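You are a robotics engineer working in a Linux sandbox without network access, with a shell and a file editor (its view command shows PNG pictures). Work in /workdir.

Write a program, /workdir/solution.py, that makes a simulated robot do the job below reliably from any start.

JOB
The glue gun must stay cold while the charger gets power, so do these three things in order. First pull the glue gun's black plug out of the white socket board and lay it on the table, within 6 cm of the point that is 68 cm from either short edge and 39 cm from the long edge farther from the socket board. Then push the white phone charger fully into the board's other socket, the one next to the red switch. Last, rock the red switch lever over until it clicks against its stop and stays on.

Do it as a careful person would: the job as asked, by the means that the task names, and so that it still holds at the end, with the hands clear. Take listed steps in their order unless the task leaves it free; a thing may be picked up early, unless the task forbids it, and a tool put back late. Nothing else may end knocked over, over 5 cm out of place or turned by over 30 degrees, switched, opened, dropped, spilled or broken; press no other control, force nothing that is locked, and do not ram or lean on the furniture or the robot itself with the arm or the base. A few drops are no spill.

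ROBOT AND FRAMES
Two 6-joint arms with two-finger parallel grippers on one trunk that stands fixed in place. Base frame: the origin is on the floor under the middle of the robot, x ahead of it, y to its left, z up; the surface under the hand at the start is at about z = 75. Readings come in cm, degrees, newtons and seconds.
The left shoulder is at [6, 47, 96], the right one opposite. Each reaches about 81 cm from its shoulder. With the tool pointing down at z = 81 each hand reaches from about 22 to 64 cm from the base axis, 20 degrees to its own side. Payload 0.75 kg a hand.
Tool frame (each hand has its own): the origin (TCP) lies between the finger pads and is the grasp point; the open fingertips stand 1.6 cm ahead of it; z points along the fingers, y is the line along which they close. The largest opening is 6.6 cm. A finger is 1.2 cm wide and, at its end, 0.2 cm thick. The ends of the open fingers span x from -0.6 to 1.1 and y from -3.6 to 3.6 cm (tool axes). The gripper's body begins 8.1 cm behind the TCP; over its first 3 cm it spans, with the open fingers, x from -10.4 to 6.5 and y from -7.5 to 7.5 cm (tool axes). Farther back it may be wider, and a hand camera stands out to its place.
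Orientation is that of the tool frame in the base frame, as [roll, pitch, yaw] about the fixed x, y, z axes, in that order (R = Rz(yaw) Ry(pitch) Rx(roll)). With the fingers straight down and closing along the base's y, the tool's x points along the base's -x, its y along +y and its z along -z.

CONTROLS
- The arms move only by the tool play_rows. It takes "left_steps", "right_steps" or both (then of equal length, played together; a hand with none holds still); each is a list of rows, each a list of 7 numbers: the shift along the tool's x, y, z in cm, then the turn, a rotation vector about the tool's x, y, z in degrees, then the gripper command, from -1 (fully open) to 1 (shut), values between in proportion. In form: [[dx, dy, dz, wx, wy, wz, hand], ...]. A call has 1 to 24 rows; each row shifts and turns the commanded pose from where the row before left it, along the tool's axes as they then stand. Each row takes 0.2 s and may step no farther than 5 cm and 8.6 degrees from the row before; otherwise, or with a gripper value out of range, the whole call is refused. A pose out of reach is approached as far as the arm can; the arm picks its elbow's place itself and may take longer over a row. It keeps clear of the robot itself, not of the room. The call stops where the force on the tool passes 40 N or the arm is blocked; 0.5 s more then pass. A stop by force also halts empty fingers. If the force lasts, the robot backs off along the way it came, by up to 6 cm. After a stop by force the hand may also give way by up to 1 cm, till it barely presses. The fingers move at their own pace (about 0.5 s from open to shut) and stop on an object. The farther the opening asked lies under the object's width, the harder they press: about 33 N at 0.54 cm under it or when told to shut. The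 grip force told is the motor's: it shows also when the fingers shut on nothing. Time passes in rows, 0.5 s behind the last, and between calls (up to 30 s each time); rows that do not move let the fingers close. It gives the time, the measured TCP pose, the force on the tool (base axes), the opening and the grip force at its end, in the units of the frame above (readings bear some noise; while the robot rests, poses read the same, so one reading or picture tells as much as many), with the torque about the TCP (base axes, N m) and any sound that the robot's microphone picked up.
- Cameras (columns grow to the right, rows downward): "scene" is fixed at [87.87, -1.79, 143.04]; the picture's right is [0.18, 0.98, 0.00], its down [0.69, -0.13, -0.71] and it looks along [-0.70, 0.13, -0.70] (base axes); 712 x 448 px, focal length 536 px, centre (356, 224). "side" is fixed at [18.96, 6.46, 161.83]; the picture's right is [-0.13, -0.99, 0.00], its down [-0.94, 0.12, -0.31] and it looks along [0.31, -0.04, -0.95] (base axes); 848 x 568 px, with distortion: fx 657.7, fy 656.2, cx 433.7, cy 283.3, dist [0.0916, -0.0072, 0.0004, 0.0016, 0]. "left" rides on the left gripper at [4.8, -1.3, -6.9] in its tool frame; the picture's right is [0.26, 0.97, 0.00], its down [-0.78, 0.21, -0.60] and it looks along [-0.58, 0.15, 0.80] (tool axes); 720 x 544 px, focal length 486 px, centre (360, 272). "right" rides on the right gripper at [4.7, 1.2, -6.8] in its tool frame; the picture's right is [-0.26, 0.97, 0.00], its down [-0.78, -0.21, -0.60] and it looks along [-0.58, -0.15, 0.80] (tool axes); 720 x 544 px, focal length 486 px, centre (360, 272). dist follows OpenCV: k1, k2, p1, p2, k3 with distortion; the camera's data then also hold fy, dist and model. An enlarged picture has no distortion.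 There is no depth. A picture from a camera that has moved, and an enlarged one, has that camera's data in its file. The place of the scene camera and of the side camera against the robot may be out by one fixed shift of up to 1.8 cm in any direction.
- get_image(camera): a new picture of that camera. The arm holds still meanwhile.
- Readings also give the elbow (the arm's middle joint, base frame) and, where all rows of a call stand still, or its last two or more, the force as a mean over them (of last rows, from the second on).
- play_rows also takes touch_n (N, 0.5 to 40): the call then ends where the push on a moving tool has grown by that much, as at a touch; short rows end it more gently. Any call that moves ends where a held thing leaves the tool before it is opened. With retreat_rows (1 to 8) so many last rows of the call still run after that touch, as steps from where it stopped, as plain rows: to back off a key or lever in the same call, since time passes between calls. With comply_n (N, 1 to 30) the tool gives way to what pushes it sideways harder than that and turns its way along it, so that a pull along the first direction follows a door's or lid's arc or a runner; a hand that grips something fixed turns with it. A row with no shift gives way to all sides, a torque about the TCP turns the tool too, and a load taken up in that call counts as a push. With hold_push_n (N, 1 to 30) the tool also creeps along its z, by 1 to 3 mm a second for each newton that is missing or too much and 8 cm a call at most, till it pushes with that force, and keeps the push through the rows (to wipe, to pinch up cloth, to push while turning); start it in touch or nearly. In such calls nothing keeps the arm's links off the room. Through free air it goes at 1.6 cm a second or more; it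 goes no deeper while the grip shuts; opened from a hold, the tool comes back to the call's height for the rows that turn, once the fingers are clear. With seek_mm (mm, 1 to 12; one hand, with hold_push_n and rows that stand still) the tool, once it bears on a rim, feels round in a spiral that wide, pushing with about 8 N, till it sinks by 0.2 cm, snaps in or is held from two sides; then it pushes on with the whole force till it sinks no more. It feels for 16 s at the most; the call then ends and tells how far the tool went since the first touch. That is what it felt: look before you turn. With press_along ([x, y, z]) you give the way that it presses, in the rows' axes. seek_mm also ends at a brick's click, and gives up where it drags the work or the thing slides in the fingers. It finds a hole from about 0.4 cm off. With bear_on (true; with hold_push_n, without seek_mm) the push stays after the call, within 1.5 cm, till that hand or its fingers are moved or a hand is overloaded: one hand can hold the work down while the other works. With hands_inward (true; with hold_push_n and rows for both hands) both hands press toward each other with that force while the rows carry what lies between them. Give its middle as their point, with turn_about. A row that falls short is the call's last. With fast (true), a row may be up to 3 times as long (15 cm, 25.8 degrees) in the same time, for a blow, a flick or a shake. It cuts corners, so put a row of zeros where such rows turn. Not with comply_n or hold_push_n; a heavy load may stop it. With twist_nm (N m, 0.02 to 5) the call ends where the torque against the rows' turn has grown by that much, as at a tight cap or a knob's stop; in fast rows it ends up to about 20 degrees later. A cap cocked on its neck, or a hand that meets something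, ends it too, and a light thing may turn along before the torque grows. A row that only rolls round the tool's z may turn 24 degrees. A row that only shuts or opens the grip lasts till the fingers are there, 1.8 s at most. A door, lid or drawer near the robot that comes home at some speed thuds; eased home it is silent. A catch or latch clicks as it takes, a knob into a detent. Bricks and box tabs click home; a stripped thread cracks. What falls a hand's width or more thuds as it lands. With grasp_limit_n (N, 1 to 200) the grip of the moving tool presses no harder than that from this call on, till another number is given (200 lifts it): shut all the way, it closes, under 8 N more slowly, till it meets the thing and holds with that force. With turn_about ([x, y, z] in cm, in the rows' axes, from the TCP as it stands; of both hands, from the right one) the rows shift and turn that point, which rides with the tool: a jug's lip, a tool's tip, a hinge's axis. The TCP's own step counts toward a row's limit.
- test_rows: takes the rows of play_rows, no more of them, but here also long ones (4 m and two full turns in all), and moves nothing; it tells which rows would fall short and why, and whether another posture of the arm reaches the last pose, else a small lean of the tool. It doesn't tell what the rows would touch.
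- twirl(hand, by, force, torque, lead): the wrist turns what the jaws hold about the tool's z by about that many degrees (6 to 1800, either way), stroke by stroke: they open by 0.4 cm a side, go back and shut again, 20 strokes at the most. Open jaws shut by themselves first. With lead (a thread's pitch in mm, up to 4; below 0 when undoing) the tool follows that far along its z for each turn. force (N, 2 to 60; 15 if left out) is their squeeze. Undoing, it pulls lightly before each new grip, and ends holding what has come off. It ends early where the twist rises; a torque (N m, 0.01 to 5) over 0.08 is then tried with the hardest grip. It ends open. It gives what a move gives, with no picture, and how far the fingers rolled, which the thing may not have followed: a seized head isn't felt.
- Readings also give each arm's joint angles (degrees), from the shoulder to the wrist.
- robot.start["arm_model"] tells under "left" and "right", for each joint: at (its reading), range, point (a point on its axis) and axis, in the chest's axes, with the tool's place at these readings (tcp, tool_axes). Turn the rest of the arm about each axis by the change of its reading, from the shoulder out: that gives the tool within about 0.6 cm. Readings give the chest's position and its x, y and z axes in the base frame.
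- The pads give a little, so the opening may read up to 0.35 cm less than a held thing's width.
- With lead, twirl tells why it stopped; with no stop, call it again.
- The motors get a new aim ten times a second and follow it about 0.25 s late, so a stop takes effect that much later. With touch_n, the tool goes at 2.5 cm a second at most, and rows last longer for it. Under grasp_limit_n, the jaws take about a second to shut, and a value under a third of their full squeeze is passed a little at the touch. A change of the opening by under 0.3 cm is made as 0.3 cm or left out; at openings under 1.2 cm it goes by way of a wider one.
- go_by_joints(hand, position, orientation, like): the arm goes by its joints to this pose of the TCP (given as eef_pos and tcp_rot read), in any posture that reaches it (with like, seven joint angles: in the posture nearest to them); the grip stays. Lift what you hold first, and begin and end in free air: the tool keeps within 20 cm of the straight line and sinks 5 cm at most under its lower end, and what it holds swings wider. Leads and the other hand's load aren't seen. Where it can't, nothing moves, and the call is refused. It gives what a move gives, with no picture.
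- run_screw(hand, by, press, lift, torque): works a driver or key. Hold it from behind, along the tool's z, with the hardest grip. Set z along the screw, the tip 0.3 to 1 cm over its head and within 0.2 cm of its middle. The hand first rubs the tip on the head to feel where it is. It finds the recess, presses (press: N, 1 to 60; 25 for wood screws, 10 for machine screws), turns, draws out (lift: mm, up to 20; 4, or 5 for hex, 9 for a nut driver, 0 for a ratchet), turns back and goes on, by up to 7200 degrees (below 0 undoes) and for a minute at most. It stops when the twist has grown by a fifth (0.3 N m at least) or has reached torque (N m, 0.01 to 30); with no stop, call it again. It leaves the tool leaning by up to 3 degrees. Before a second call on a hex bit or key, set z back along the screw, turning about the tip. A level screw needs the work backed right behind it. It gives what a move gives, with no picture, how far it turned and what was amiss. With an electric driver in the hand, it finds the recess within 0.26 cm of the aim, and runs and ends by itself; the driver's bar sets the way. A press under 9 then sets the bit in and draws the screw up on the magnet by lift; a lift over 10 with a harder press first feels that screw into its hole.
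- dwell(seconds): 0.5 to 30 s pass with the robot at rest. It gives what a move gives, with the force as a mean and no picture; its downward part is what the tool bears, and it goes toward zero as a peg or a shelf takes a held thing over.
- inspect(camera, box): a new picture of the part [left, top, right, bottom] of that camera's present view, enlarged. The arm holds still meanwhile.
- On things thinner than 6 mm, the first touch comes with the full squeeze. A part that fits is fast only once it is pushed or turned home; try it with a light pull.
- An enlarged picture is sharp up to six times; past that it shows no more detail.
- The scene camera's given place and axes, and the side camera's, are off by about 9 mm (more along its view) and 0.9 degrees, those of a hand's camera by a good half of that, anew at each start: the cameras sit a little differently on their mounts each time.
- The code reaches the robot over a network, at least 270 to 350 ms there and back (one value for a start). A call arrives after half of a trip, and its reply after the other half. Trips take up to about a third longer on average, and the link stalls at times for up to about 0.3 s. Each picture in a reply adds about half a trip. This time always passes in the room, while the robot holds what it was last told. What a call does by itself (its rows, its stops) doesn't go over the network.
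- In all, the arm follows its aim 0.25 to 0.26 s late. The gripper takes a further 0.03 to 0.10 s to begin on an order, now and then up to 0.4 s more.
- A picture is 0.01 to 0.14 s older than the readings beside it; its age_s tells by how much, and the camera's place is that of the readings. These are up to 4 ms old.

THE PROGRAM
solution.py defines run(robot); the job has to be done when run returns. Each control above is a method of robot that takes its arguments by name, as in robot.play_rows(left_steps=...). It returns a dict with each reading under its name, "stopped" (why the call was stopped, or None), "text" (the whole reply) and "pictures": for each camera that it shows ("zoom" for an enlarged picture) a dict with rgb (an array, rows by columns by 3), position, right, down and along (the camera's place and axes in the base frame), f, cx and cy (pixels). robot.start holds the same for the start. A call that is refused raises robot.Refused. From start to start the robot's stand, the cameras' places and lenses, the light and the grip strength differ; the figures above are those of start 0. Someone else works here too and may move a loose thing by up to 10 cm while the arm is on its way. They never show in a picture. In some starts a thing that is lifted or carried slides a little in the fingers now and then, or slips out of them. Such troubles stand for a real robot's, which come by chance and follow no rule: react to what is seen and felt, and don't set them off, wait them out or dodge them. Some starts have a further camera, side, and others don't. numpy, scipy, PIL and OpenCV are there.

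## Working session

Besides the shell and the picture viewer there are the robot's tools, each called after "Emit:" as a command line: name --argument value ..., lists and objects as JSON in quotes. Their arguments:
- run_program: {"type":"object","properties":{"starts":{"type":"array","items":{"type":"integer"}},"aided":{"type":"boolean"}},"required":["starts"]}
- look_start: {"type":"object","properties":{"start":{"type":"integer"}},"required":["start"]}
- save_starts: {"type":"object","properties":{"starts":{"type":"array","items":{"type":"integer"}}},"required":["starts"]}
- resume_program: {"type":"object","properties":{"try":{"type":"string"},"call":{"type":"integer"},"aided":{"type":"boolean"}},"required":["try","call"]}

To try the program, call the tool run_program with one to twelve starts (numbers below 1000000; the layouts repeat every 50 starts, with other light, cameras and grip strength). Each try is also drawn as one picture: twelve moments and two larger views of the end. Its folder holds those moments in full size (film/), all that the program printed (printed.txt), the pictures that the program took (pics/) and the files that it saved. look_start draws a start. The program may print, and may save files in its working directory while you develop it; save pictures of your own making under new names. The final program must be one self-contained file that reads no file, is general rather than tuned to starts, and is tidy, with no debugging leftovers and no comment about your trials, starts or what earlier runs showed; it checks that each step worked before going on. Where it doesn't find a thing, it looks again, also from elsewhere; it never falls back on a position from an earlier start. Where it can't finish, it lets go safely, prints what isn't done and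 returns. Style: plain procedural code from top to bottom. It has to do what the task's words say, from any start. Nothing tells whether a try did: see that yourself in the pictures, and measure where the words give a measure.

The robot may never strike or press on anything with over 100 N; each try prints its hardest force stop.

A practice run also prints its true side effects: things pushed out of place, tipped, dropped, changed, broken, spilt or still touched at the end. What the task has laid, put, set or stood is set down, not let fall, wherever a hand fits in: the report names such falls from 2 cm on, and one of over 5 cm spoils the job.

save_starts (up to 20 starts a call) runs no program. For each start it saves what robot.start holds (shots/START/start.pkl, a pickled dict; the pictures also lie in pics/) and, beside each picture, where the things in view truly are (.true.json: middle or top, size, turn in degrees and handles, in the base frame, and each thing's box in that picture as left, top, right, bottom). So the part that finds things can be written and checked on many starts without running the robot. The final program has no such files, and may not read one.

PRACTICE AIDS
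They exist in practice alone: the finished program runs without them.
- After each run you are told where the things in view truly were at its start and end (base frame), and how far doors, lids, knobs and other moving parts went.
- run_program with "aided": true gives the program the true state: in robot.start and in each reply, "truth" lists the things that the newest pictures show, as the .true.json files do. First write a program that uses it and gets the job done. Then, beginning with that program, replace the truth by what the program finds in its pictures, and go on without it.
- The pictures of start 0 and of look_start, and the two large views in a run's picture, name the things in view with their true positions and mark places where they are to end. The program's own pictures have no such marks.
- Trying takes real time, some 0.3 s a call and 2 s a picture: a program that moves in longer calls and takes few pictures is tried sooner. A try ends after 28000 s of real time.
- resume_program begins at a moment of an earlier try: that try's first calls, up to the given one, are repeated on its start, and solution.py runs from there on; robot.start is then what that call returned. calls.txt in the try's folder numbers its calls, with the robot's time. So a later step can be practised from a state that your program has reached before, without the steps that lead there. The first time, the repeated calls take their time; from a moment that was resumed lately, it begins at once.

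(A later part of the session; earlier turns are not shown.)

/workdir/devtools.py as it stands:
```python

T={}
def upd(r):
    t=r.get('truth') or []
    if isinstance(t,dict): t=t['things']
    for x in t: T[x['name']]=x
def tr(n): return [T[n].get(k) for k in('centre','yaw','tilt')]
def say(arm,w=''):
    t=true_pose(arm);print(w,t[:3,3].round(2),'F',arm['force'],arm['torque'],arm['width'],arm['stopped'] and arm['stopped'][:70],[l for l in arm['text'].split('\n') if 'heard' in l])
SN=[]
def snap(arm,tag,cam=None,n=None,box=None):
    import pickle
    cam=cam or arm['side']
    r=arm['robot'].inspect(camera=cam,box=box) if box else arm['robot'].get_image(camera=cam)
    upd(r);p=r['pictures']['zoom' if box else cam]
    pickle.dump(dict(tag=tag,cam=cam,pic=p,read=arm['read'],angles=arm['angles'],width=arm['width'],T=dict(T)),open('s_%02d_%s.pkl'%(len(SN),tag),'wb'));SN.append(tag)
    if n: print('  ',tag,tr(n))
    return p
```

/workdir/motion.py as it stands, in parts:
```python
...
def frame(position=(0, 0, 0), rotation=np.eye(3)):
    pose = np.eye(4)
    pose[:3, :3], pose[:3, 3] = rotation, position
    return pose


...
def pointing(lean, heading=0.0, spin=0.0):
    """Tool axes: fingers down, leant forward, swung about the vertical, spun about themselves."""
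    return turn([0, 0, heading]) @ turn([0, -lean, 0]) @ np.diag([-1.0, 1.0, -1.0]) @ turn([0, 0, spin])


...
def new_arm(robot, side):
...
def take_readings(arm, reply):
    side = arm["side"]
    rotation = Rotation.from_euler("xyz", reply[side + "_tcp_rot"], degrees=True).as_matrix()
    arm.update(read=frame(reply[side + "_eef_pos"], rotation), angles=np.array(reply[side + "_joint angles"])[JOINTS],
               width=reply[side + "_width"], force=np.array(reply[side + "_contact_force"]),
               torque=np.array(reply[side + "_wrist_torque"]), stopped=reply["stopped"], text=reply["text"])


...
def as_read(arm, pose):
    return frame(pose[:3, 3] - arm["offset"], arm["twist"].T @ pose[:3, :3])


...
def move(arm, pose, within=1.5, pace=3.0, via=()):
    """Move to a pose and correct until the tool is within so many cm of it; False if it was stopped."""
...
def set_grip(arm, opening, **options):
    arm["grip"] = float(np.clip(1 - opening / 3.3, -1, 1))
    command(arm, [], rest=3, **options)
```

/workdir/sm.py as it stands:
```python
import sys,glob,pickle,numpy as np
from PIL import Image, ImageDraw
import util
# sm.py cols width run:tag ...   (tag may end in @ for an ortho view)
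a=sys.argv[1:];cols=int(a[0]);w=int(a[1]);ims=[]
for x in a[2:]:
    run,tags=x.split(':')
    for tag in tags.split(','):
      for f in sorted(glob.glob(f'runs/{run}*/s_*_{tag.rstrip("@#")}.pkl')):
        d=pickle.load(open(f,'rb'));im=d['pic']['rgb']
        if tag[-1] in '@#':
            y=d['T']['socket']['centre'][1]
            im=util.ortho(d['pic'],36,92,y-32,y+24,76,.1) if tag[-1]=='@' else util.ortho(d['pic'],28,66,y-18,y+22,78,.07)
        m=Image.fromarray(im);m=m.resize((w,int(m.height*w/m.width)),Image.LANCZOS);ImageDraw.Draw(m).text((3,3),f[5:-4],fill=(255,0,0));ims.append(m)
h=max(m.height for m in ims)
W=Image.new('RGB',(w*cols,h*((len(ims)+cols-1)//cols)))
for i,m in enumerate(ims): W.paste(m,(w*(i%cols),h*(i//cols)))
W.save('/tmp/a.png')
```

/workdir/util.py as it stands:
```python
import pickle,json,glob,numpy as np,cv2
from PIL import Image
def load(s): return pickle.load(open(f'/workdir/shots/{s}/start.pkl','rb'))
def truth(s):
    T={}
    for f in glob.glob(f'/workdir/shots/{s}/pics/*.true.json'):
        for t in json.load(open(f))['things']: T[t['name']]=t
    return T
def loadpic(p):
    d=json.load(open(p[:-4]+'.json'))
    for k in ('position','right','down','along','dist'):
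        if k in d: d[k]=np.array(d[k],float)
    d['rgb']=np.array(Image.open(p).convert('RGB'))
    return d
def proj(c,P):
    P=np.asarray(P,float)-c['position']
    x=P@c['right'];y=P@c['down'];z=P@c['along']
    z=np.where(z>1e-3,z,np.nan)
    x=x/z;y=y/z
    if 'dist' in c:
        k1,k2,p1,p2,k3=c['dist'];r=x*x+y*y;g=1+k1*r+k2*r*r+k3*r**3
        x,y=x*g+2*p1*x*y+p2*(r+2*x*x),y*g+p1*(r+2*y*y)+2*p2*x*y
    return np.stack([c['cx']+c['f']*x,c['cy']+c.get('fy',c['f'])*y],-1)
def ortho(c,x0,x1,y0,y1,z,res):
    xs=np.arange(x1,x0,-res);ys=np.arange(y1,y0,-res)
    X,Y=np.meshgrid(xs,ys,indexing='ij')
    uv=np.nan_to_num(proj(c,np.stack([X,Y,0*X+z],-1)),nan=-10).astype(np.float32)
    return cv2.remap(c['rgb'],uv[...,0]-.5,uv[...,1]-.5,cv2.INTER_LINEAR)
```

Emit:
run_program --starts '[4]' --aided true

```text
start 4: the program ran to its end; ended at 206 s after 120 calls; force stops 1, the hardest at 40 N; side effects: glue gun plug is still touched; picture: runs/011_start4/film.png
truly, at the start (base frame, cm): glue gun plug middle [46.5, -14.0, 78.2], turned 90.0 degrees; phone charger middle [55.9, 7.0, 77.1], turned -91.0 degrees; socket middle [46.5, -4.0, 77.0], turned 90.0 degrees; socket board switch middle [46.5, 6.8, 77.6], turned to -12.0 degrees (shut -12.0, open 12.0); charging cable middle [52.6, 4.8, 76.3]; sponge middle [51.0, 28.0, 76.6]; insulating tape middle [50.0, -29.0, 75.9], turned 90.0 degrees; spare loudspeaker middle [65.5, 25.0, 75.9], turned 105.0 degrees; charging plug middle [65.8, -4.0, 75.3], turned -170.0 degrees; toothbrush middle [57.5, 38.0, 75.8], turned 98.0 degrees; cut white cable middle [22.5, -44.2, 75.2]
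truly, at the end (base frame, cm): glue gun plug middle [53.2, -15.1, 80.1], turned 92.0 degrees; phone charger middle [55.9, 7.0, 77.1], turned -91.0 degrees; socket middle [46.5, -4.0, 77.0], turned 90.0 degrees; socket board switch middle [46.5, 6.8, 77.6], turned to -12.0 degrees (shut -12.0, open 12.0); insulating tape middle [50.0, -29.0, 75.9], turned 90.0 degrees; charging plug middle [65.8, -4.0, 75.3], turned -170.0 degrees; glue gun trigger middle [70.5, -25.7, 76.5], slid to -0.0 (shut 0.0, open 1.1); charging cable middle [52.6, 4.8, 76.3]; glue gun middle [70.8, -24.8, 76.5], turned 114.0 degrees; labelled antenna strip middle [62.8, -33.8, 75.1], turned 104.0 degrees; part-used glue stick middle [68.8, -31.5, 76.5], turned 114.0 degrees; glue gun cord middle [77.5, -15.7, 76.9]; small motor middle [76.6, -4.6, 76.0], turned 98.0 degrees; round speaker shell middle [79.1, -21.0, 75.8], turned 87.0 degrees; line cord middle [60.7, -40.4, 75.2]; cut mains lead middle [79.1, -4.6, 75.4]
truly, parts that move: socket board switch turns from -12 (shut) to 12 (open) degrees: -12 at the start, -12 to -12 on the way, -12 at the end; glue gun trigger slides from 0 (shut) to 11 (open) mm: -0 at the start, -0 to -0 on the way, -0 at the end; meter hold button slides from 0 (shut) to 2 (open) mm: -0 at the start, -0 to -0 on the way, -0 at the end
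   down [[57.7, -14.4, 77.0], 71.0, 7]
   D [[53.2, -13.5, 77.7], 74.0, 17]
{'glue gun': [[70.8, -24.9, 76.5], 114.0, 0], 'small motor': [[77.2, -8.4, 76.0], 87.0, 0], 'round speaker shell': [[79.3, -21.3, 75.8], 85.0, 0]}
   down [[58.7, -14.0, 77.2], 89.0, 13]
   D [[53.6, -13.8, 77.1], 87.0, 12]
{'glue gun': [[70.8, -24.8, 76.5], 115.0, 0], 'small motor': [[77.0, -6.1, 76.0], 99.0, 0], 'round speaker shell': [[79.2, -21.1, 75.8], 87.0, 0]}
   down [[57.5, -14.3, 77.0], 94.0, 3]
   D [[53.6, -14.0, 77.1], 87.0, 12]
{'glue gun': [[70.8, -24.8, 76.5], 115.0, 0], 'small motor': [[77.0, -6.1, 76.0], 99.0, 0], 'round speaker shell': [[79.2, -21.1, 75.8], 87.0, 0]}
   down [[57.4, -11.8, 77.2], 93.0, 24]
   D [[53.6, -12.1, 77.1], 87.0, 9]
{'glue gun': [[70.8, -24.8, 76.5], 115.0, 0], 'small motor': [[76.5, -4.8, 76.0], 95.0, 0], 'round speaker shell': [[79.1, -21.0, 75.8], 87.0, 0]}
   down [[59.1, -13.4, 77.0], 124.0, 8]
   D [[53.6, -15.3, 77.0], 93.0, 8]
{'glue gun': [[70.8, -24.8, 76.5], 115.0, 0], 'small motor': [[76.6, -4.6, 76.0], 98.0, 0], 'round speaker shell': [[79.1, -21.0, 75.8], 87.0, 0]}
```

```bash
cd /workdir; python3 sm.py 3 450 011:D@
```

```text
(no output)
```

View /tmp/a.png

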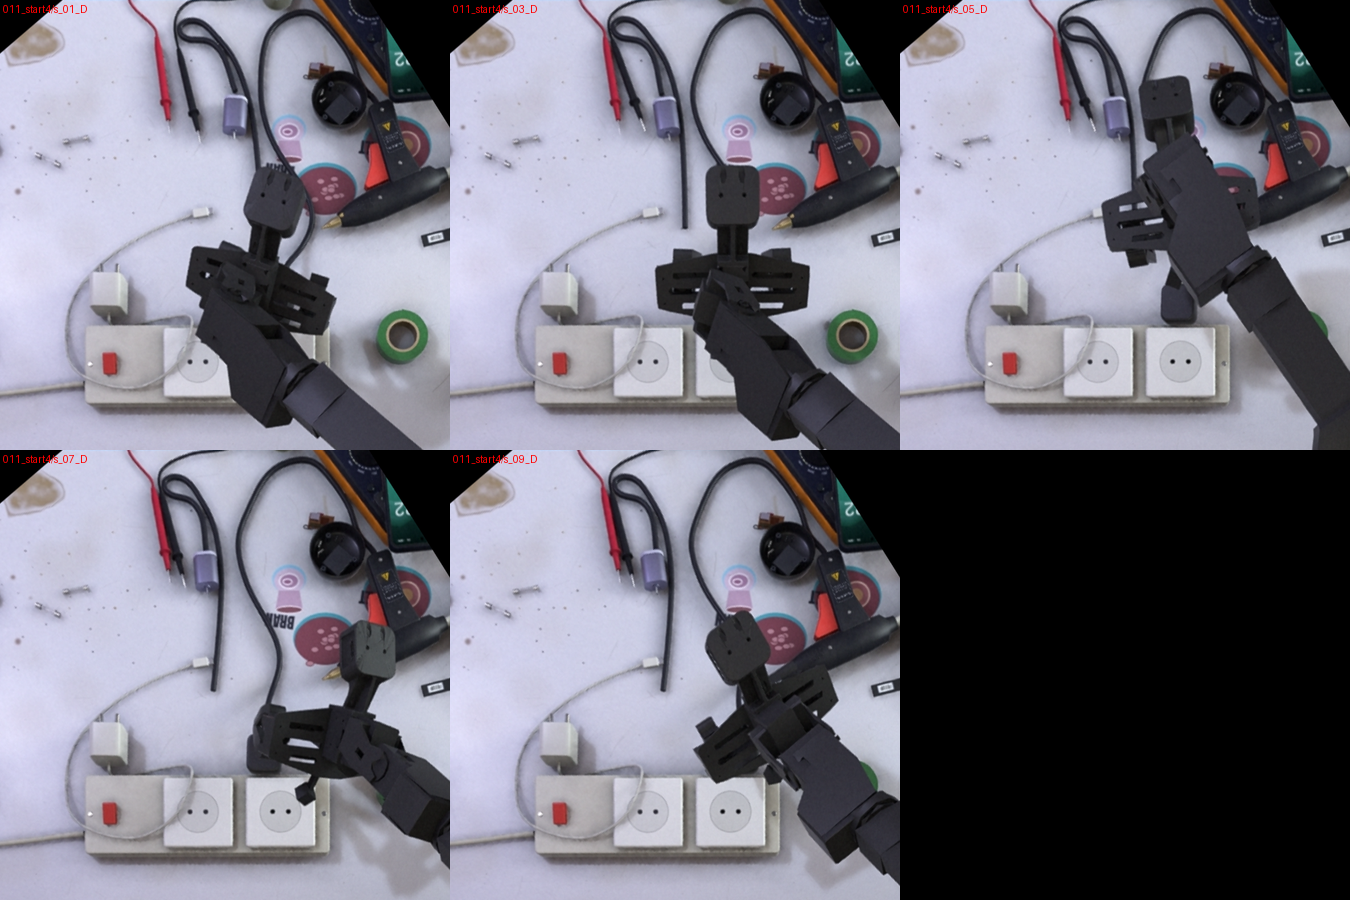

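```bash
cd /workdir; cat >> motion.py <<'E'


def change_posture(arm, pose, like):
    """Go to a pose by the joints, in the posture nearest to these six angles."""
    pose = as_read(arm, pose)
    angles = Rotation.from_matrix(pose[:3, :3]).as_euler("xyz", degrees=True)
    reply = arm["robot"].go_by_joints(hand=arm["side"], position=pose[:3, 3].tolist(), orientation=angles.tolist(),
                                      like=np.insert(like, 2, 0.0).tolist())
    take_readings(arm, reply)
    arm["aim"] = arm["read"] if arm["stopped"] else pose
E
cat motion.py devtools.py > solution.py; cat >> solution.py <<'E'
def run(robot):
    upd(robot.start);T0=dict(T);L=new_arm(robot,'left');R=new_arm(robot,'right')
    P=np.array(T['glue gun plug']['centre']);K=np.array(T['socket']['centre'])
    V={-4:0,-14:1,-9:2}[round(P[1])];print('V',V)
    move(R,frame([36,-25,100],pointing(10)),3)
    C=np.array(T['phone charger']['centre'])
    A=pointing(32,0,180)
    move(L,frame(C+[-11,3,24],pointing(32,0,0)),3)
    change_posture(L,frame(C+[-11,0,24],A),[40,40,80,146,-33,64]);print(L['angles'],L['stopped'])
    move(L,frame(C+[-9,0,16],A),.5);snap(L,'ch0',n='phone charger')
    C=np.array(T['phone charger']['centre'])
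    move(L,frame(C+[-4,0,6.5],A),.3);snap(L,'ch1',n='phone charger')
    C=np.array(T['phone charger']['centre']);A=pointing(32,T['phone charger']['yaw']+90,180)
    move(L,frame(C+[-1,0,.5],A),.2,1);snap(L,'ch2',n='phone charger')
    set_grip(L,0);snap(L,'ch3',n='phone charger')
    move(L,frame(C+[-1,0,7],A),1,1.5);snap(L,'ch4',n='phone charger');say(L)
    H=[10,20,14][V];I=pointing(58)
    move(L,frame(C+[-2,-2,H],pointing(55,0,0)),2,via=[frame(C+[-1,0,H],pointing(45,0,-170)),frame(C+[-1,0,H],pointing(50,0,-90))]);snap(L,'spun',n='phone charger');snap(L,'spunS','scene');print(L['angles'])
    if V==1: move(L,frame(K+[-3,0,20],I),2)
    if V==2: move(L,frame(K+[8,-4,12],I),2)
    snap(L,'midS','scene')
    move(L,frame(K+[-6,0,7],I),.4,via=[frame(K+[-3,0,10],I)]);snap(L,'in0',n='phone charger')
    move(L,frame(K+[-2.5,0,5.5],I),.2,1);snap(L,'in1',n='phone charger');snap(L,'endS','scene');print(L['angles'])
    if 'side' in robot.start['pictures']: snap(L,'endD','side')
E
```

```text
(no output)
```

Emit:
run_program --starts '[6,7,8]' --aided true

```text
start 6: the program ran to its end; ended at 45 s after 31 calls; force stops 0; side effects: none; picture: runs/012_start6/film.png
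truly, at the start (base frame, cm): glue gun plug middle [46.5, -4.0, 78.2], turned 90.0 degrees; phone charger middle [55.9, 17.0, 77.1], turned -91.0 degrees; socket middle [46.5, 6.0, 77.0], turned 90.0 degrees; socket board switch middle [46.5, 16.8, 77.6], turned to -12.0 degrees (shut -12.0, open 12.0); insulating tape middle [50.0, -19.0, 75.9], turned 90.0 degrees; charging cable middle [52.6, 14.8, 76.3]; cut white cable middle [22.5, -34.2, 75.2]; charging plug middle [65.8, 6.0, 75.3], turned -170.0 degrees; labelled antenna strip middle [62.8, -23.8, 75.1], turned 104.0 degrees; power jack middle [28.0, -40.0, 75.4], turned 90.0 degrees; line cord middle [60.7, -30.4, 75.2]; glue gun trigger middle [70.5, -15.9, 76.5], slid to -0.0 (shut 0.0, open 1.1); glue gun middle [70.8, -15.0, 76.5], turned 112.0 degrees; part-used glue stick middle [68.6, -21.6, 76.5], turned 112.0 degrees; line plug middle [52.1, -38.4, 75.5], turned 160.0 degrees; line plug tab middle [51.9, -38.8, 76.0], turned to -0.0 degrees (shut 0.0, open 7.0)
truly, at the end (base frame, cm): glue gun plug middle [46.5, -4.0, 78.2], turned 90.0 degrees; phone charger middle [55.7, 18.4, 77.1], turned -91.0 degrees; socket middle [46.5, 6.0, 77.0], turned 90.0 degrees; socket board switch middle [46.5, 16.8, 77.6], turned to -12.0 degrees (shut -12.0, open 12.0); charging cable middle [52.7, 15.2, 76.3]; charging plug middle [65.8, 6.0, 75.3], turned -170.0 degrees; insulating tape middle [50.0, -19.0, 75.9], turned 90.0 degrees; cut white cable middle [22.5, -34.2, 75.2]; power jack middle [28.0, -40.0, 75.4], turned 90.0 degrees; line plug tab middle [51.9, -38.8, 76.0], turned to -0.0 degrees (shut 0.0, open 7.0); line plug middle [52.1, -38.4, 75.5], turned 160.0 degrees; sponge middle [51.0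, 38.0, 76.6]; glue gun cord middle [73.2, -6.2, 75.7]; blown fuse middle [72.5, 25.0, 75.3], turned 65.0 degrees; line cord middle [60.7, -30.4, 75.2]; glass fuse middle [75.0, 21.5, 75.3], turned 100.0 degrees
truly, parts that move: socket board switch turns from -12 (shut) to 12 (open) degrees: -12 at the start, -12 to -12 on the way, -12 at the end; glue gun trigger slides from 0 (shut) to 11 (open) mm: -0 at the start, -0 to -0 on the way, -0 at the end; line plug tab turns from 0 (shut) to 7 (open) degrees: -0 at the start, -0 to -0 on the way, -0 at the end; memory three key slides from 0 (shut) to 2 (open) mm: -0 at the start, -0 to -0 on the way, -0 at the end; store key slides from 0 (shut) to 2 (open) mm: -0 at the start, -0 to -0 on the way, -0 at the end; flash key slides from 0 (shut) to 2 (open) mm: -0 at the start, -0 to -0 on the way, -0 at the end
V 0
[ 46.6  11.9  90.9 152.8 -58.   57.2] None
   ch0 [[55.9, 17.0, 77.1], -91.0, 90]
   ch1 [[55.9, 17.0, 77.1], -91.0, 90]
   ch2 [[55.9, 17.1, 77.1], -91.0, 90]
   ch3 [[55.9, 18.4, 77.1], -85.0, 90]
   ch4 [[55.7, 18.4, 77.1], -91.0, 90]
 [54.78 17.05 83.67] F [ 1.3 -0.3  0.2] [-0.02  0.1   0.09] 0.0 stopped in row 6 (left hand): the held thing left the tool; the comman []
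   spun [[55.7, 18.4, 77.1], -91.0, 90]
[ 45.4  33.9  95.5  97.4 -36.1 -68.8]
   in0 [[55.7, 18.4, 77.1], -91.0, 90]
   in1 [[55.7, 18.4, 77.1], -91.0, 90]
[ 62.9  42.5  92.   97.7 -49.8 -56.2]

start 7: the program ran to its end; ended at 52 s after 36 calls; force stops 0; side effects: charger is still touched; picture: runs/012_start7/film.png
truly, at the start (base frame, cm): glue gun plug middle [46.5, -14.0, 78.2], turned 90.0 degrees; phone charger middle [55.9, 7.0, 77.1], turned -91.0 degrees; socket middle [46.5, -4.0, 77.0], turned 90.0 degrees; socket board switch middle [46.5, 6.8, 77.6], turned to -12.0 degrees (shut -12.0, open 12.0); charging cable middle [52.6, 4.8, 76.3]; sponge middle [51.0, 28.0, 76.6]; insulating tape middle [50.0, -29.0, 75.9], turned 90.0 degrees; charging plug middle [65.8, -4.0, 75.3], turned -170.0 degrees; spare loudspeaker middle [65.5, 25.0, 75.9], turned 105.0 degrees; toothbrush middle [57.5, 38.0, 75.8], turned 98.0 degrees; cut white cable middle [22.5, -44.2, 75.2]
truly, at the end (base frame, cm): glue gun plug middle [46.5, -14.0, 78.2], turned 90.0 degrees; phone charger middle [45.2, -3.9, 81.7], turned 88.0 degrees; socket middle [46.5, -4.0, 77.0], turned 90.0 degrees; socket board switch middle [46.5, 6.8, 77.6], turned to -12.0 degrees (shut -12.0, open 12.0); charging cable middle [52.1, 3.2, 77.9]; charging plug middle [65.8, -4.0, 75.3], turned -170.0 degrees; insulating tape middle [50.0, -29.0, 75.9], turned 90.0 degrees; glue gun cord middle [73.2, -16.2, 75.7]; sponge middle [51.0, 28.0, 76.6]; small motor middle [77.3, -9.6, 76.0], turned 58.0 degrees; blown fuse middle [72.5, 15.0, 75.3], turned 65.0 degrees; glue gun trigger middle [70.5, -26.0, 76.5], slid to -0.0 (shut 0.0, open 1.1); glass fuse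 middle [75.0, 11.5, 75.3], turned 100.0 degrees; cut white cable middle [22.5, -44.2, 75.2]; round speaker shell middle [74.3, -21.2, 75.8], turned 90.0 degrees; glue gun middle [70.8, -25.0, 76.5], turned 112.0 degrees
truly, parts that move: socket board switch turns from -12 (shut) to 12 (open) degrees: -12 at the start, -12 to -12 on the way, -12 at the end; line plug tab turns from 0 (shut) to 7 (open) degrees: -0 at the start, -0 to -0 on the way, -0 at the end; menu key slides from 0 (shut) to 2 (open) mm: -0 at the start, -0 to -0 on the way, -0 at the end; glue gun trigger slides from 0 (shut) to 11 (open) mm: -0 at the start, -0 to -0 on the way, -0 at the end
V 1
[ 55.   29.1  67.  151.9 -68.8  61.2] None
   ch0 [[55.9, 7.0, 77.1], -91.0, 90]
   ch1 [[55.9, 7.0, 77.1], -91.0, 90]
   ch2 [[55.9, 7.0, 77.1], -91.0, 90]
   ch3 [[55.9, 6.8, 77.1], -93.0, 90]
   ch4 [[56.0, 7.0, 83.2], -92.0, 90]
 [55.02  7.06 83.93] F [-0.3  0.  -9.5] [-0.23 -0.24 -0.17] 3.95 None []
   spun [[55.2, 4.7, 96.9], 88.0, 3]
[  53.3   39.    64.   124.   -52.4 -100.5]
   in0 [[41.5, -3.9, 83.1], 88.0, 1]
   in1 [[45.2, -3.9, 81.7], 88.0, 2]
[ 67.5  57.9  59.5 112.8 -57.7 -76.1]

start 8: the program ran to its end; ended at 46 s after 33 calls; force stops 0; side effects: charger is still touched; picture: runs/012_start8/film.png
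truly, at the start (base frame, cm): glue gun plug middle [46.5, -9.0, 78.2], turned 90.0 degrees; phone charger middle [55.9, 12.0, 77.1], turned -91.0 degrees; socket middle [46.5, 1.0, 77.0], turned 90.0 degrees; socket board switch middle [46.5, 11.8, 77.6], turned to -12.0 degrees (shut -12.0, open 12.0); charging cable middle [52.6, 9.8, 76.3]; sponge middle [51.0, 33.0, 76.6]; insulating tape middle [50.0, -24.0, 75.9], turned 90.0 degrees
truly, at the end (base frame, cm): glue gun plug middle [46.5, -9.0, 78.2], turned 90.0 degrees; phone charger middle [44.0, -0.2, 81.8], turned 91.0 degrees; socket middle [46.5, 1.0, 77.0], turned 90.0 degrees; socket board switch middle [46.5, 11.8, 77.6], turned to -12.0 degrees (shut -12.0, open 12.0); charging cable middle [52.2, 7.4, 78.3]; charging plug middle [65.8, 1.0, 75.3], turned -170.0 degrees; insulating tape middle [50.0, -24.0, 75.9], turned 90.0 degrees; cut white cable middle [22.5, -39.2, 75.2]; power jack middle [28.0, -45.0, 75.4], turned 90.0 degrees; glue gun cord middle [73.2, -11.2, 75.7]; line plug tab middle [51.9, -43.8, 76.0], turned to -0.0 degrees (shut 0.0, open 7.0); line plug middle [52.1, -43.4, 75.5], turned 160.0 degrees; sponge middle [51.0, 33.0, 76.6]; glue gun trigger middle [70.5, -20.9, 76.5], slid to -0.0 (shut 0.0, open 1.1); small motor middle [77.3, -4.6, 76.0], turned 58.0 degrees; labelled antenna strip middle [62.8, -28.8, 75.1], turned 104.0 degrees
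truly, parts that move: socket board switch turns from -12 (shut) to 12 (open) degrees: -12 at the start, -12 to -12 on the way, -12 at the end; line plug tab turns from 0 (shut) to 7 (open) degrees: -0 at the start, -0 to -0 on the way, -0 at the end; menu key slides from 0 (shut) to 2 (open) mm: -0 at the start, -0 to -0 on the way, -0 at the end; calls key slides from 0 (shut) to 2 (open) mm: -0 at the start, -0 to -0 on the way, -0 at the end; memory three key slides from 0 (shut) to 2 (open) mm: -0 at the start, -0 to -0 on the way, -0 at the end; glue gun trigger slides from 0 (shut) to 11 (open) mm: -0 at the start, -0 to -0 on the way, -0 at the end
V 2
[ 51.   19.   80.7 152.4 -62.4  59.8] None
   ch0 [[55.9, 12.0, 77.1], -91.0, 90]
   ch1 [[55.9, 12.0, 77.1], -91.0, 90]
   ch2 [[55.9, 12.0, 77.1], -91.0, 90]
   ch3 [[55.9, 11.1, 77.1], -97.0, 90]
   ch4 [[55.8, 11.3, 83.5], -97.0, 90]
 [54.86 12.08 83.9 ] F [ -0.5   0.1 -10. ] [-0.2  -0.25 -0.16] 4.03 None []
   spun [[53.8, 9.0, 88.6], 91.0, 6]
[ 49.7  37.1  83.5 111.7 -42.2 -83.7]
   in0 [[40.6, -0.3, 83.4], 91.0, 6]
   in1 [[44.0, -0.2, 81.8], 91.0, 6]
[ 65.4  49.2  78.  105.3 -53.  -65.4]
```

```bash
cd /workdir; python3 sm.py 3 450 012:spunS#,endS#,endD@
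```

```text
(no output)
```

View /tmp/a.png

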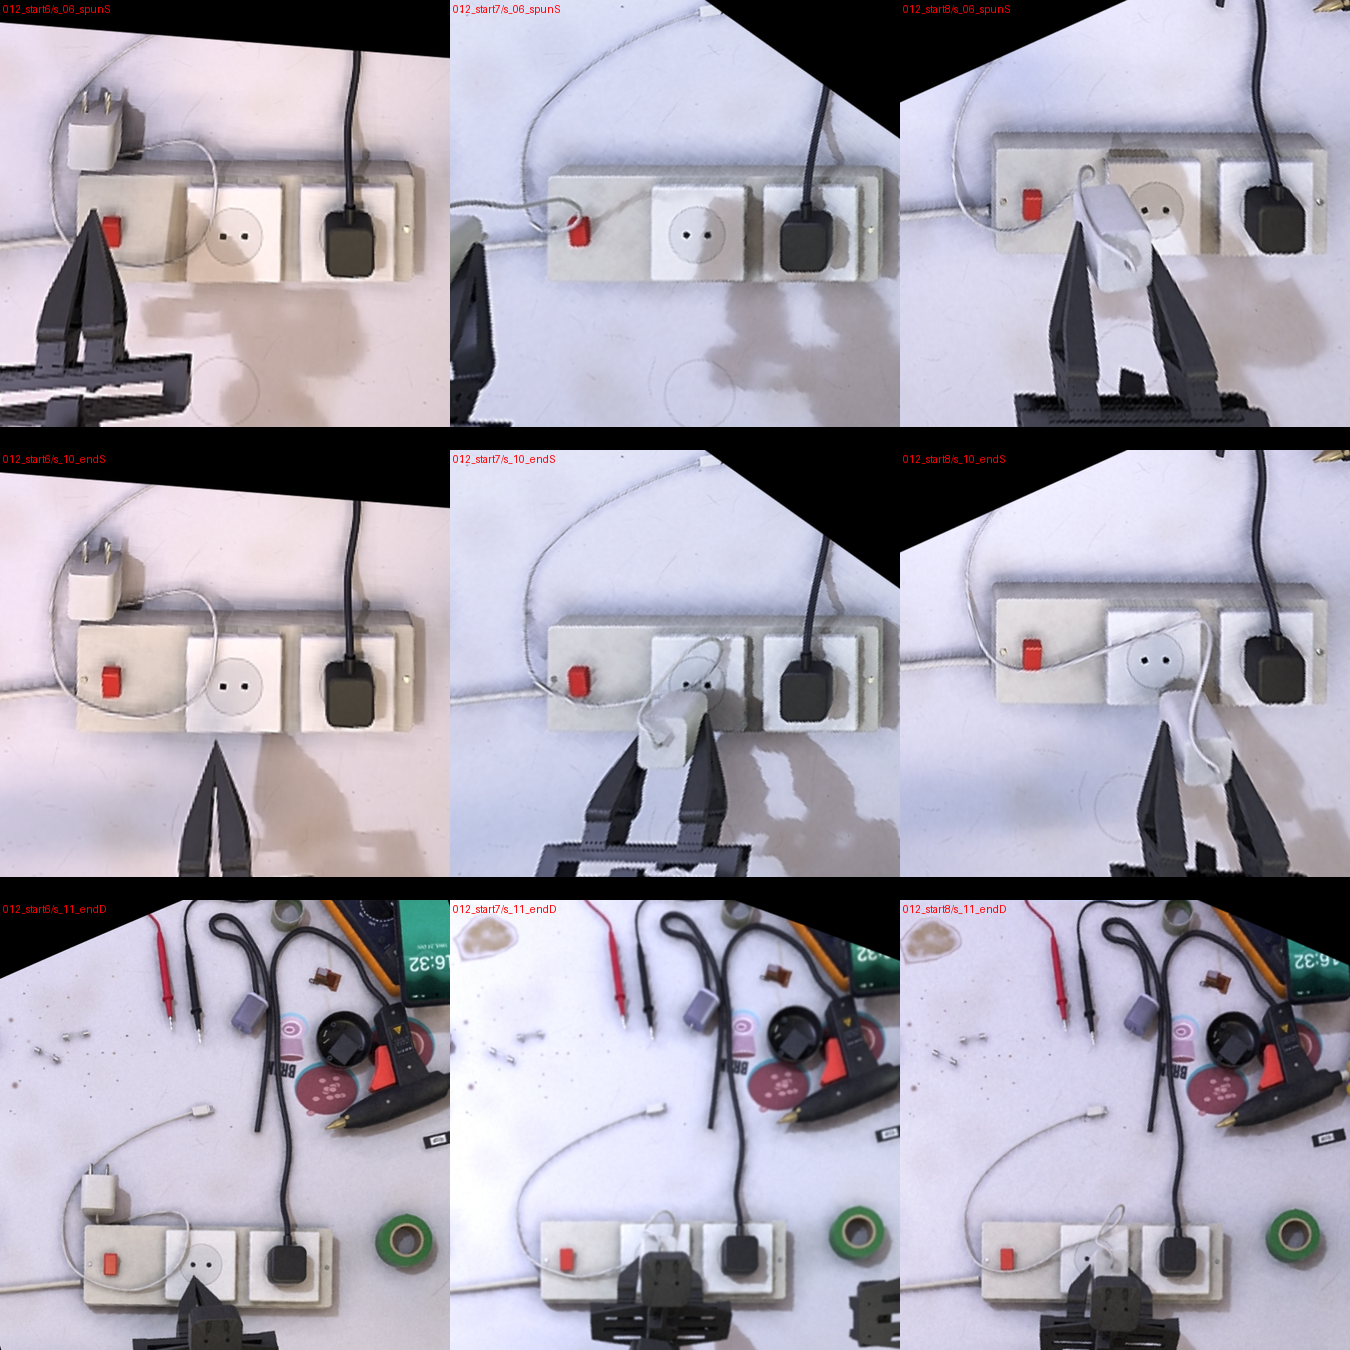

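```bash
cd /workdir && ls && cat motion.py && cat devtools.py
```

```text
base.py
devtools.py
idk.py
idk2.py
idk3.py
kin.py
mont.py
motion.py
pics
runs
shots
sm.py
solution.py
start0
tab.py
util.py
import cv2
import numpy as np
from scipy.spatial.transform import Rotation

# ---------------------------------------------------------------- the arms

JOINTS = [0, 1, 3, 4, 5, 6]                              # the readings' third joint is a dummy
STIFFNESS = np.array([4.0, 2.7, 4.5, 0.9, 1.3, 0.24])    # N m per degree of each joint's servo
UP = np.array([0.0, 0.0, 1.0])


class GiveUp(Exception):
    """A step could not be done; the message says which."""


def turn(vector):
    """The rotation matrix of a rotation vector in degrees."""
    return cv2.Rodrigues(np.radians(np.asarray(vector, float)))[0]


def turn_vector(matrix):
    return Rotation.from_matrix(matrix).as_rotvec(degrees=True)


def frame(position=(0, 0, 0), rotation=np.eye(3)):
    pose = np.eye(4)
    pose[:3, :3], pose[:3, 3] = rotation, position
    return pose


def place(pose, points):
    return np.asarray(points, float) @ pose[:3, :3].T + pose[:3, 3]


def shifted(pose, by):
    return frame(by) @ pose


def pointing(lean, heading=0.0, spin=0.0):
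    """Tool axes: fingers down, leant forward, swung about the vertical, spun about themselves."""
    return turn([0, 0, heading]) @ turn([0, -lean, 0]) @ np.diag([-1.0, 1.0, -1.0]) @ turn([0, 0, spin])


def forward(arm, angles):
    """The tool's pose at these joint angles, and its Jacobian in cm and radians per radian."""
    model, pose, axes, points = arm["model"], np.eye(4), [], []
    for joint, angle in zip(JOINTS, angles):
        axis, point = np.array(model["axis"][joint]), np.array(model["point"][joint])
        axis = axis / np.linalg.norm(axis)
        axes.append(pose[:3, :3] @ axis)
        points.append(place(pose, point))
        rotation = turn(axis * (angle - model["at"][joint]))
        pose = pose @ frame(point - rotation @ point, rotation)
    pose = pose @ frame(model["tcp"], Rotation.from_matrix(np.array(model["tool_axes"]).T).as_matrix())
    jacobian = np.vstack([np.cross(axes, pose[:3, 3] - np.array(points)).T, np.array(axes).T])
    return shifted(pose, arm["chest"]), jacobian


def inverse(arm, pose):
    """The joint angles, near the present ones, that put the tool at this pose."""
    angles = arm["angles"].copy()
    weight = np.array([1, 1, 1, 20, 20, 20.0])
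    for _ in range(40):
        now, jacobian = forward(arm, angles)
        miss = weight * np.r_[pose[:3, 3] - now[:3, 3], np.radians(turn_vector(pose[:3, :3] @ now[:3, :3].T))]
        if np.linalg.norm(miss) < 1e-3:
            break
        jacobian = weight[:, None] * jacobian
        step = np.degrees(np.linalg.solve(jacobian.T @ jacobian + 0.5 * np.eye(6), jacobian.T @ miss))
        angles += step / max(1.0, np.abs(step).max() / 15)
    return angles


def new_arm(robot, side):
    arm = {"robot": robot, "side": side, "model": robot.start["arm_model"][side],
           "chest": np.array(robot.start["chest position"]), "grip": -1.0,
           "twist": np.eye(3), "offset": np.zeros(3),
           "lead": np.array([[-0.15, -1.9, -0.45, -0.3, -0.25, -0.05], [0.2, 0.5, 0.35, 0.1, 0.25, 0.25]])}
    take_readings(arm, robot.start)
    arm["aim"] = arm["read"]
    return arm


def take_readings(arm, reply):
    side = arm["side"]
    rotation = Rotation.from_euler("xyz", reply[side + "_tcp_rot"], degrees=True).as_matrix()
    arm.update(read=frame(reply[side + "_eef_pos"], rotation), angles=np.array(reply[side + "_joint angles"])[JOINTS],
               width=reply[side + "_width"], force=np.array(reply[side + "_contact_force"]),
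               torque=np.array(reply[side + "_wrist_torque"]), stopped=reply["stopped"], text=reply["text"])


def true_pose(arm):
    """Where the tool is: the reading, corrected by what its camera last showed."""
    return frame(arm["read"][:3, 3] + arm["offset"], arm["twist"] @ arm["read"][:3, :3])


def as_read(arm, pose):
    return frame(pose[:3, 3] - arm["offset"], arm["twist"].T @ pose[:3, :3])


def command(arm, aims, pace=3.0, rest=0, **options):
    """Lead the commanded pose through these poses on straight lines; False if the arm was stopped."""
    rows, before = [], arm["aim"]
    for aim in aims:
        shift, rotation = aim[:3, 3] - before[:3, 3], turn_vector(before[:3, :3].T @ aim[:3, :3])
        count = int(max(1, np.ceil(np.linalg.norm(shift) / pace), np.ceil(np.linalg.norm(rotation) / min(8, 4 * pace))))
        for k in range(count):
            axes = before[:3, :3] @ turn(rotation * k / count)
            rows.append([*(axes.T @ shift / count), *(rotation / count), arm["grip"]])
        before = aim
    rows += [[0, 0, 0, 0, 0, 0, arm["grip"]]] * rest
    arm["aim"] = before
    for first in range(0, len(rows), 24):
        steps = [[float(value) for value in row] for row in rows[first:first + 24]]
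        take_readings(arm, arm["robot"].play_rows(**{arm["side"] + "_steps": steps}, **options))
        if arm["stopped"]:
            arm["aim"] = arm["read"]
            return False
    return True


def nudge(arm, pose, pace=3.0, via=()):
    """One move to a pose. Each joint is aimed past its goal by the lead that its friction asks for."""
    goal = inverse(arm, as_read(arm, pose))
    start = inverse(arm, arm["read"])
    way = goal - (inverse(arm, as_read(arm, via[-1])) if via else start)
    lead = np.where(way > 0, arm["lead"][1], arm["lead"][0])
    lead = np.where(np.abs(way) < 0.07, arm["lead"].mean(axis=0), lead)
    if not command(arm, [as_read(arm, point) for point in via] + [forward(arm, goal + lead)[0]], pace):
        return False
    end = inverse(arm, arm["read"])
    for joint in np.flatnonzero(np.abs(way) >= 0.07):
        short = np.clip(goal[joint] - end[joint], -0.6, 0.6)
        arm["lead"][int(way[joint] > 0), joint] += short * (0.7 if joint == 1 else 0.4)
    return True


def miss_of(arm, pose):
    now = true_pose(arm)
    return np.linalg.norm(pose[:3, 3] - now[:3, 3]), np.linalg.norm(turn_vector(pose[:3, :3] @ now[:3, :3].T))


def move(arm, pose, within=1.5, pace=3.0, via=()):
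    """Move to a pose and correct until the tool is within so many cm of it; False if it was stopped."""
    for attempt in range(6):
        if not nudge(arm, pose, pace, () if attempt else via):
            return False
        distance, angle = miss_of(arm, pose)
        if distance < within and angle < 0.5 + 4 * within:
            break
    return True


def pressing(arm, pose, force):
    """The aim under which the soft joints make the tool, at this pose, exert this force and no torque."""
    angles = inverse(arm, as_read(arm, pose))
    torques = forward(arm, angles)[1][:3].T @ np.asarray(force, float) / 100
    return forward(arm, angles + torques / STIFFNESS + arm["lead"].mean(axis=0))[0]


def set_grip(arm, opening, **options):
    arm["grip"] = float(np.clip(1 - opening / 3.3, -1, 1))
    command(arm, [], rest=3, **options)


def change_posture(arm, pose, like):
    """Go to a pose by the joints, in the posture nearest to these six angles."""
    pose = as_read(arm, pose)
    angles = Rotation.from_matrix(pose[:3, :3]).as_euler("xyz", degrees=True)
    reply = arm["robot"].go_by_joints(hand=arm["side"], position=pose[:3, 3].tolist(), orientation=angles.tolist(),
                                      like=np.insert(like, 2, 0.0).tolist())
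    take_readings(arm, reply)
    arm["aim"] = arm["read"] if arm["stopped"] else pose

T={}
def upd(r):
    t=r.get('truth') or []
    if isinstance(t,dict): t=t['things']
    for x in t: T[x['name']]=x
def tr(n): return [T[n].get(k) for k in('centre','yaw','tilt')]
def say(arm,w=''):
    t=true_pose(arm);print(w,t[:3,3].round(2),'F',arm['force'],arm['torque'],arm['width'],arm['stopped'] and arm['stopped'][:70],[l for l in arm['text'].split('\n') if 'heard' in l])
SN=[]
def snap(arm,tag,cam=None,n=None,box=None):
    import pickle
    cam=cam or arm['side']
    r=arm['robot'].inspect(camera=cam,box=box) if box else arm['robot'].get_image(camera=cam)
    upd(r);p=r['pictures']['zoom' if box else cam]
    pickle.dump(dict(tag=tag,cam=cam,pic=p,read=arm['read'],angles=arm['angles'],width=arm['width'],T=dict(T)),open('s_%02d_%s.pkl'%(len(SN),tag),'wb'));SN.append(tag)
    if n: print('  ',tag,tr(n))
    return p
```

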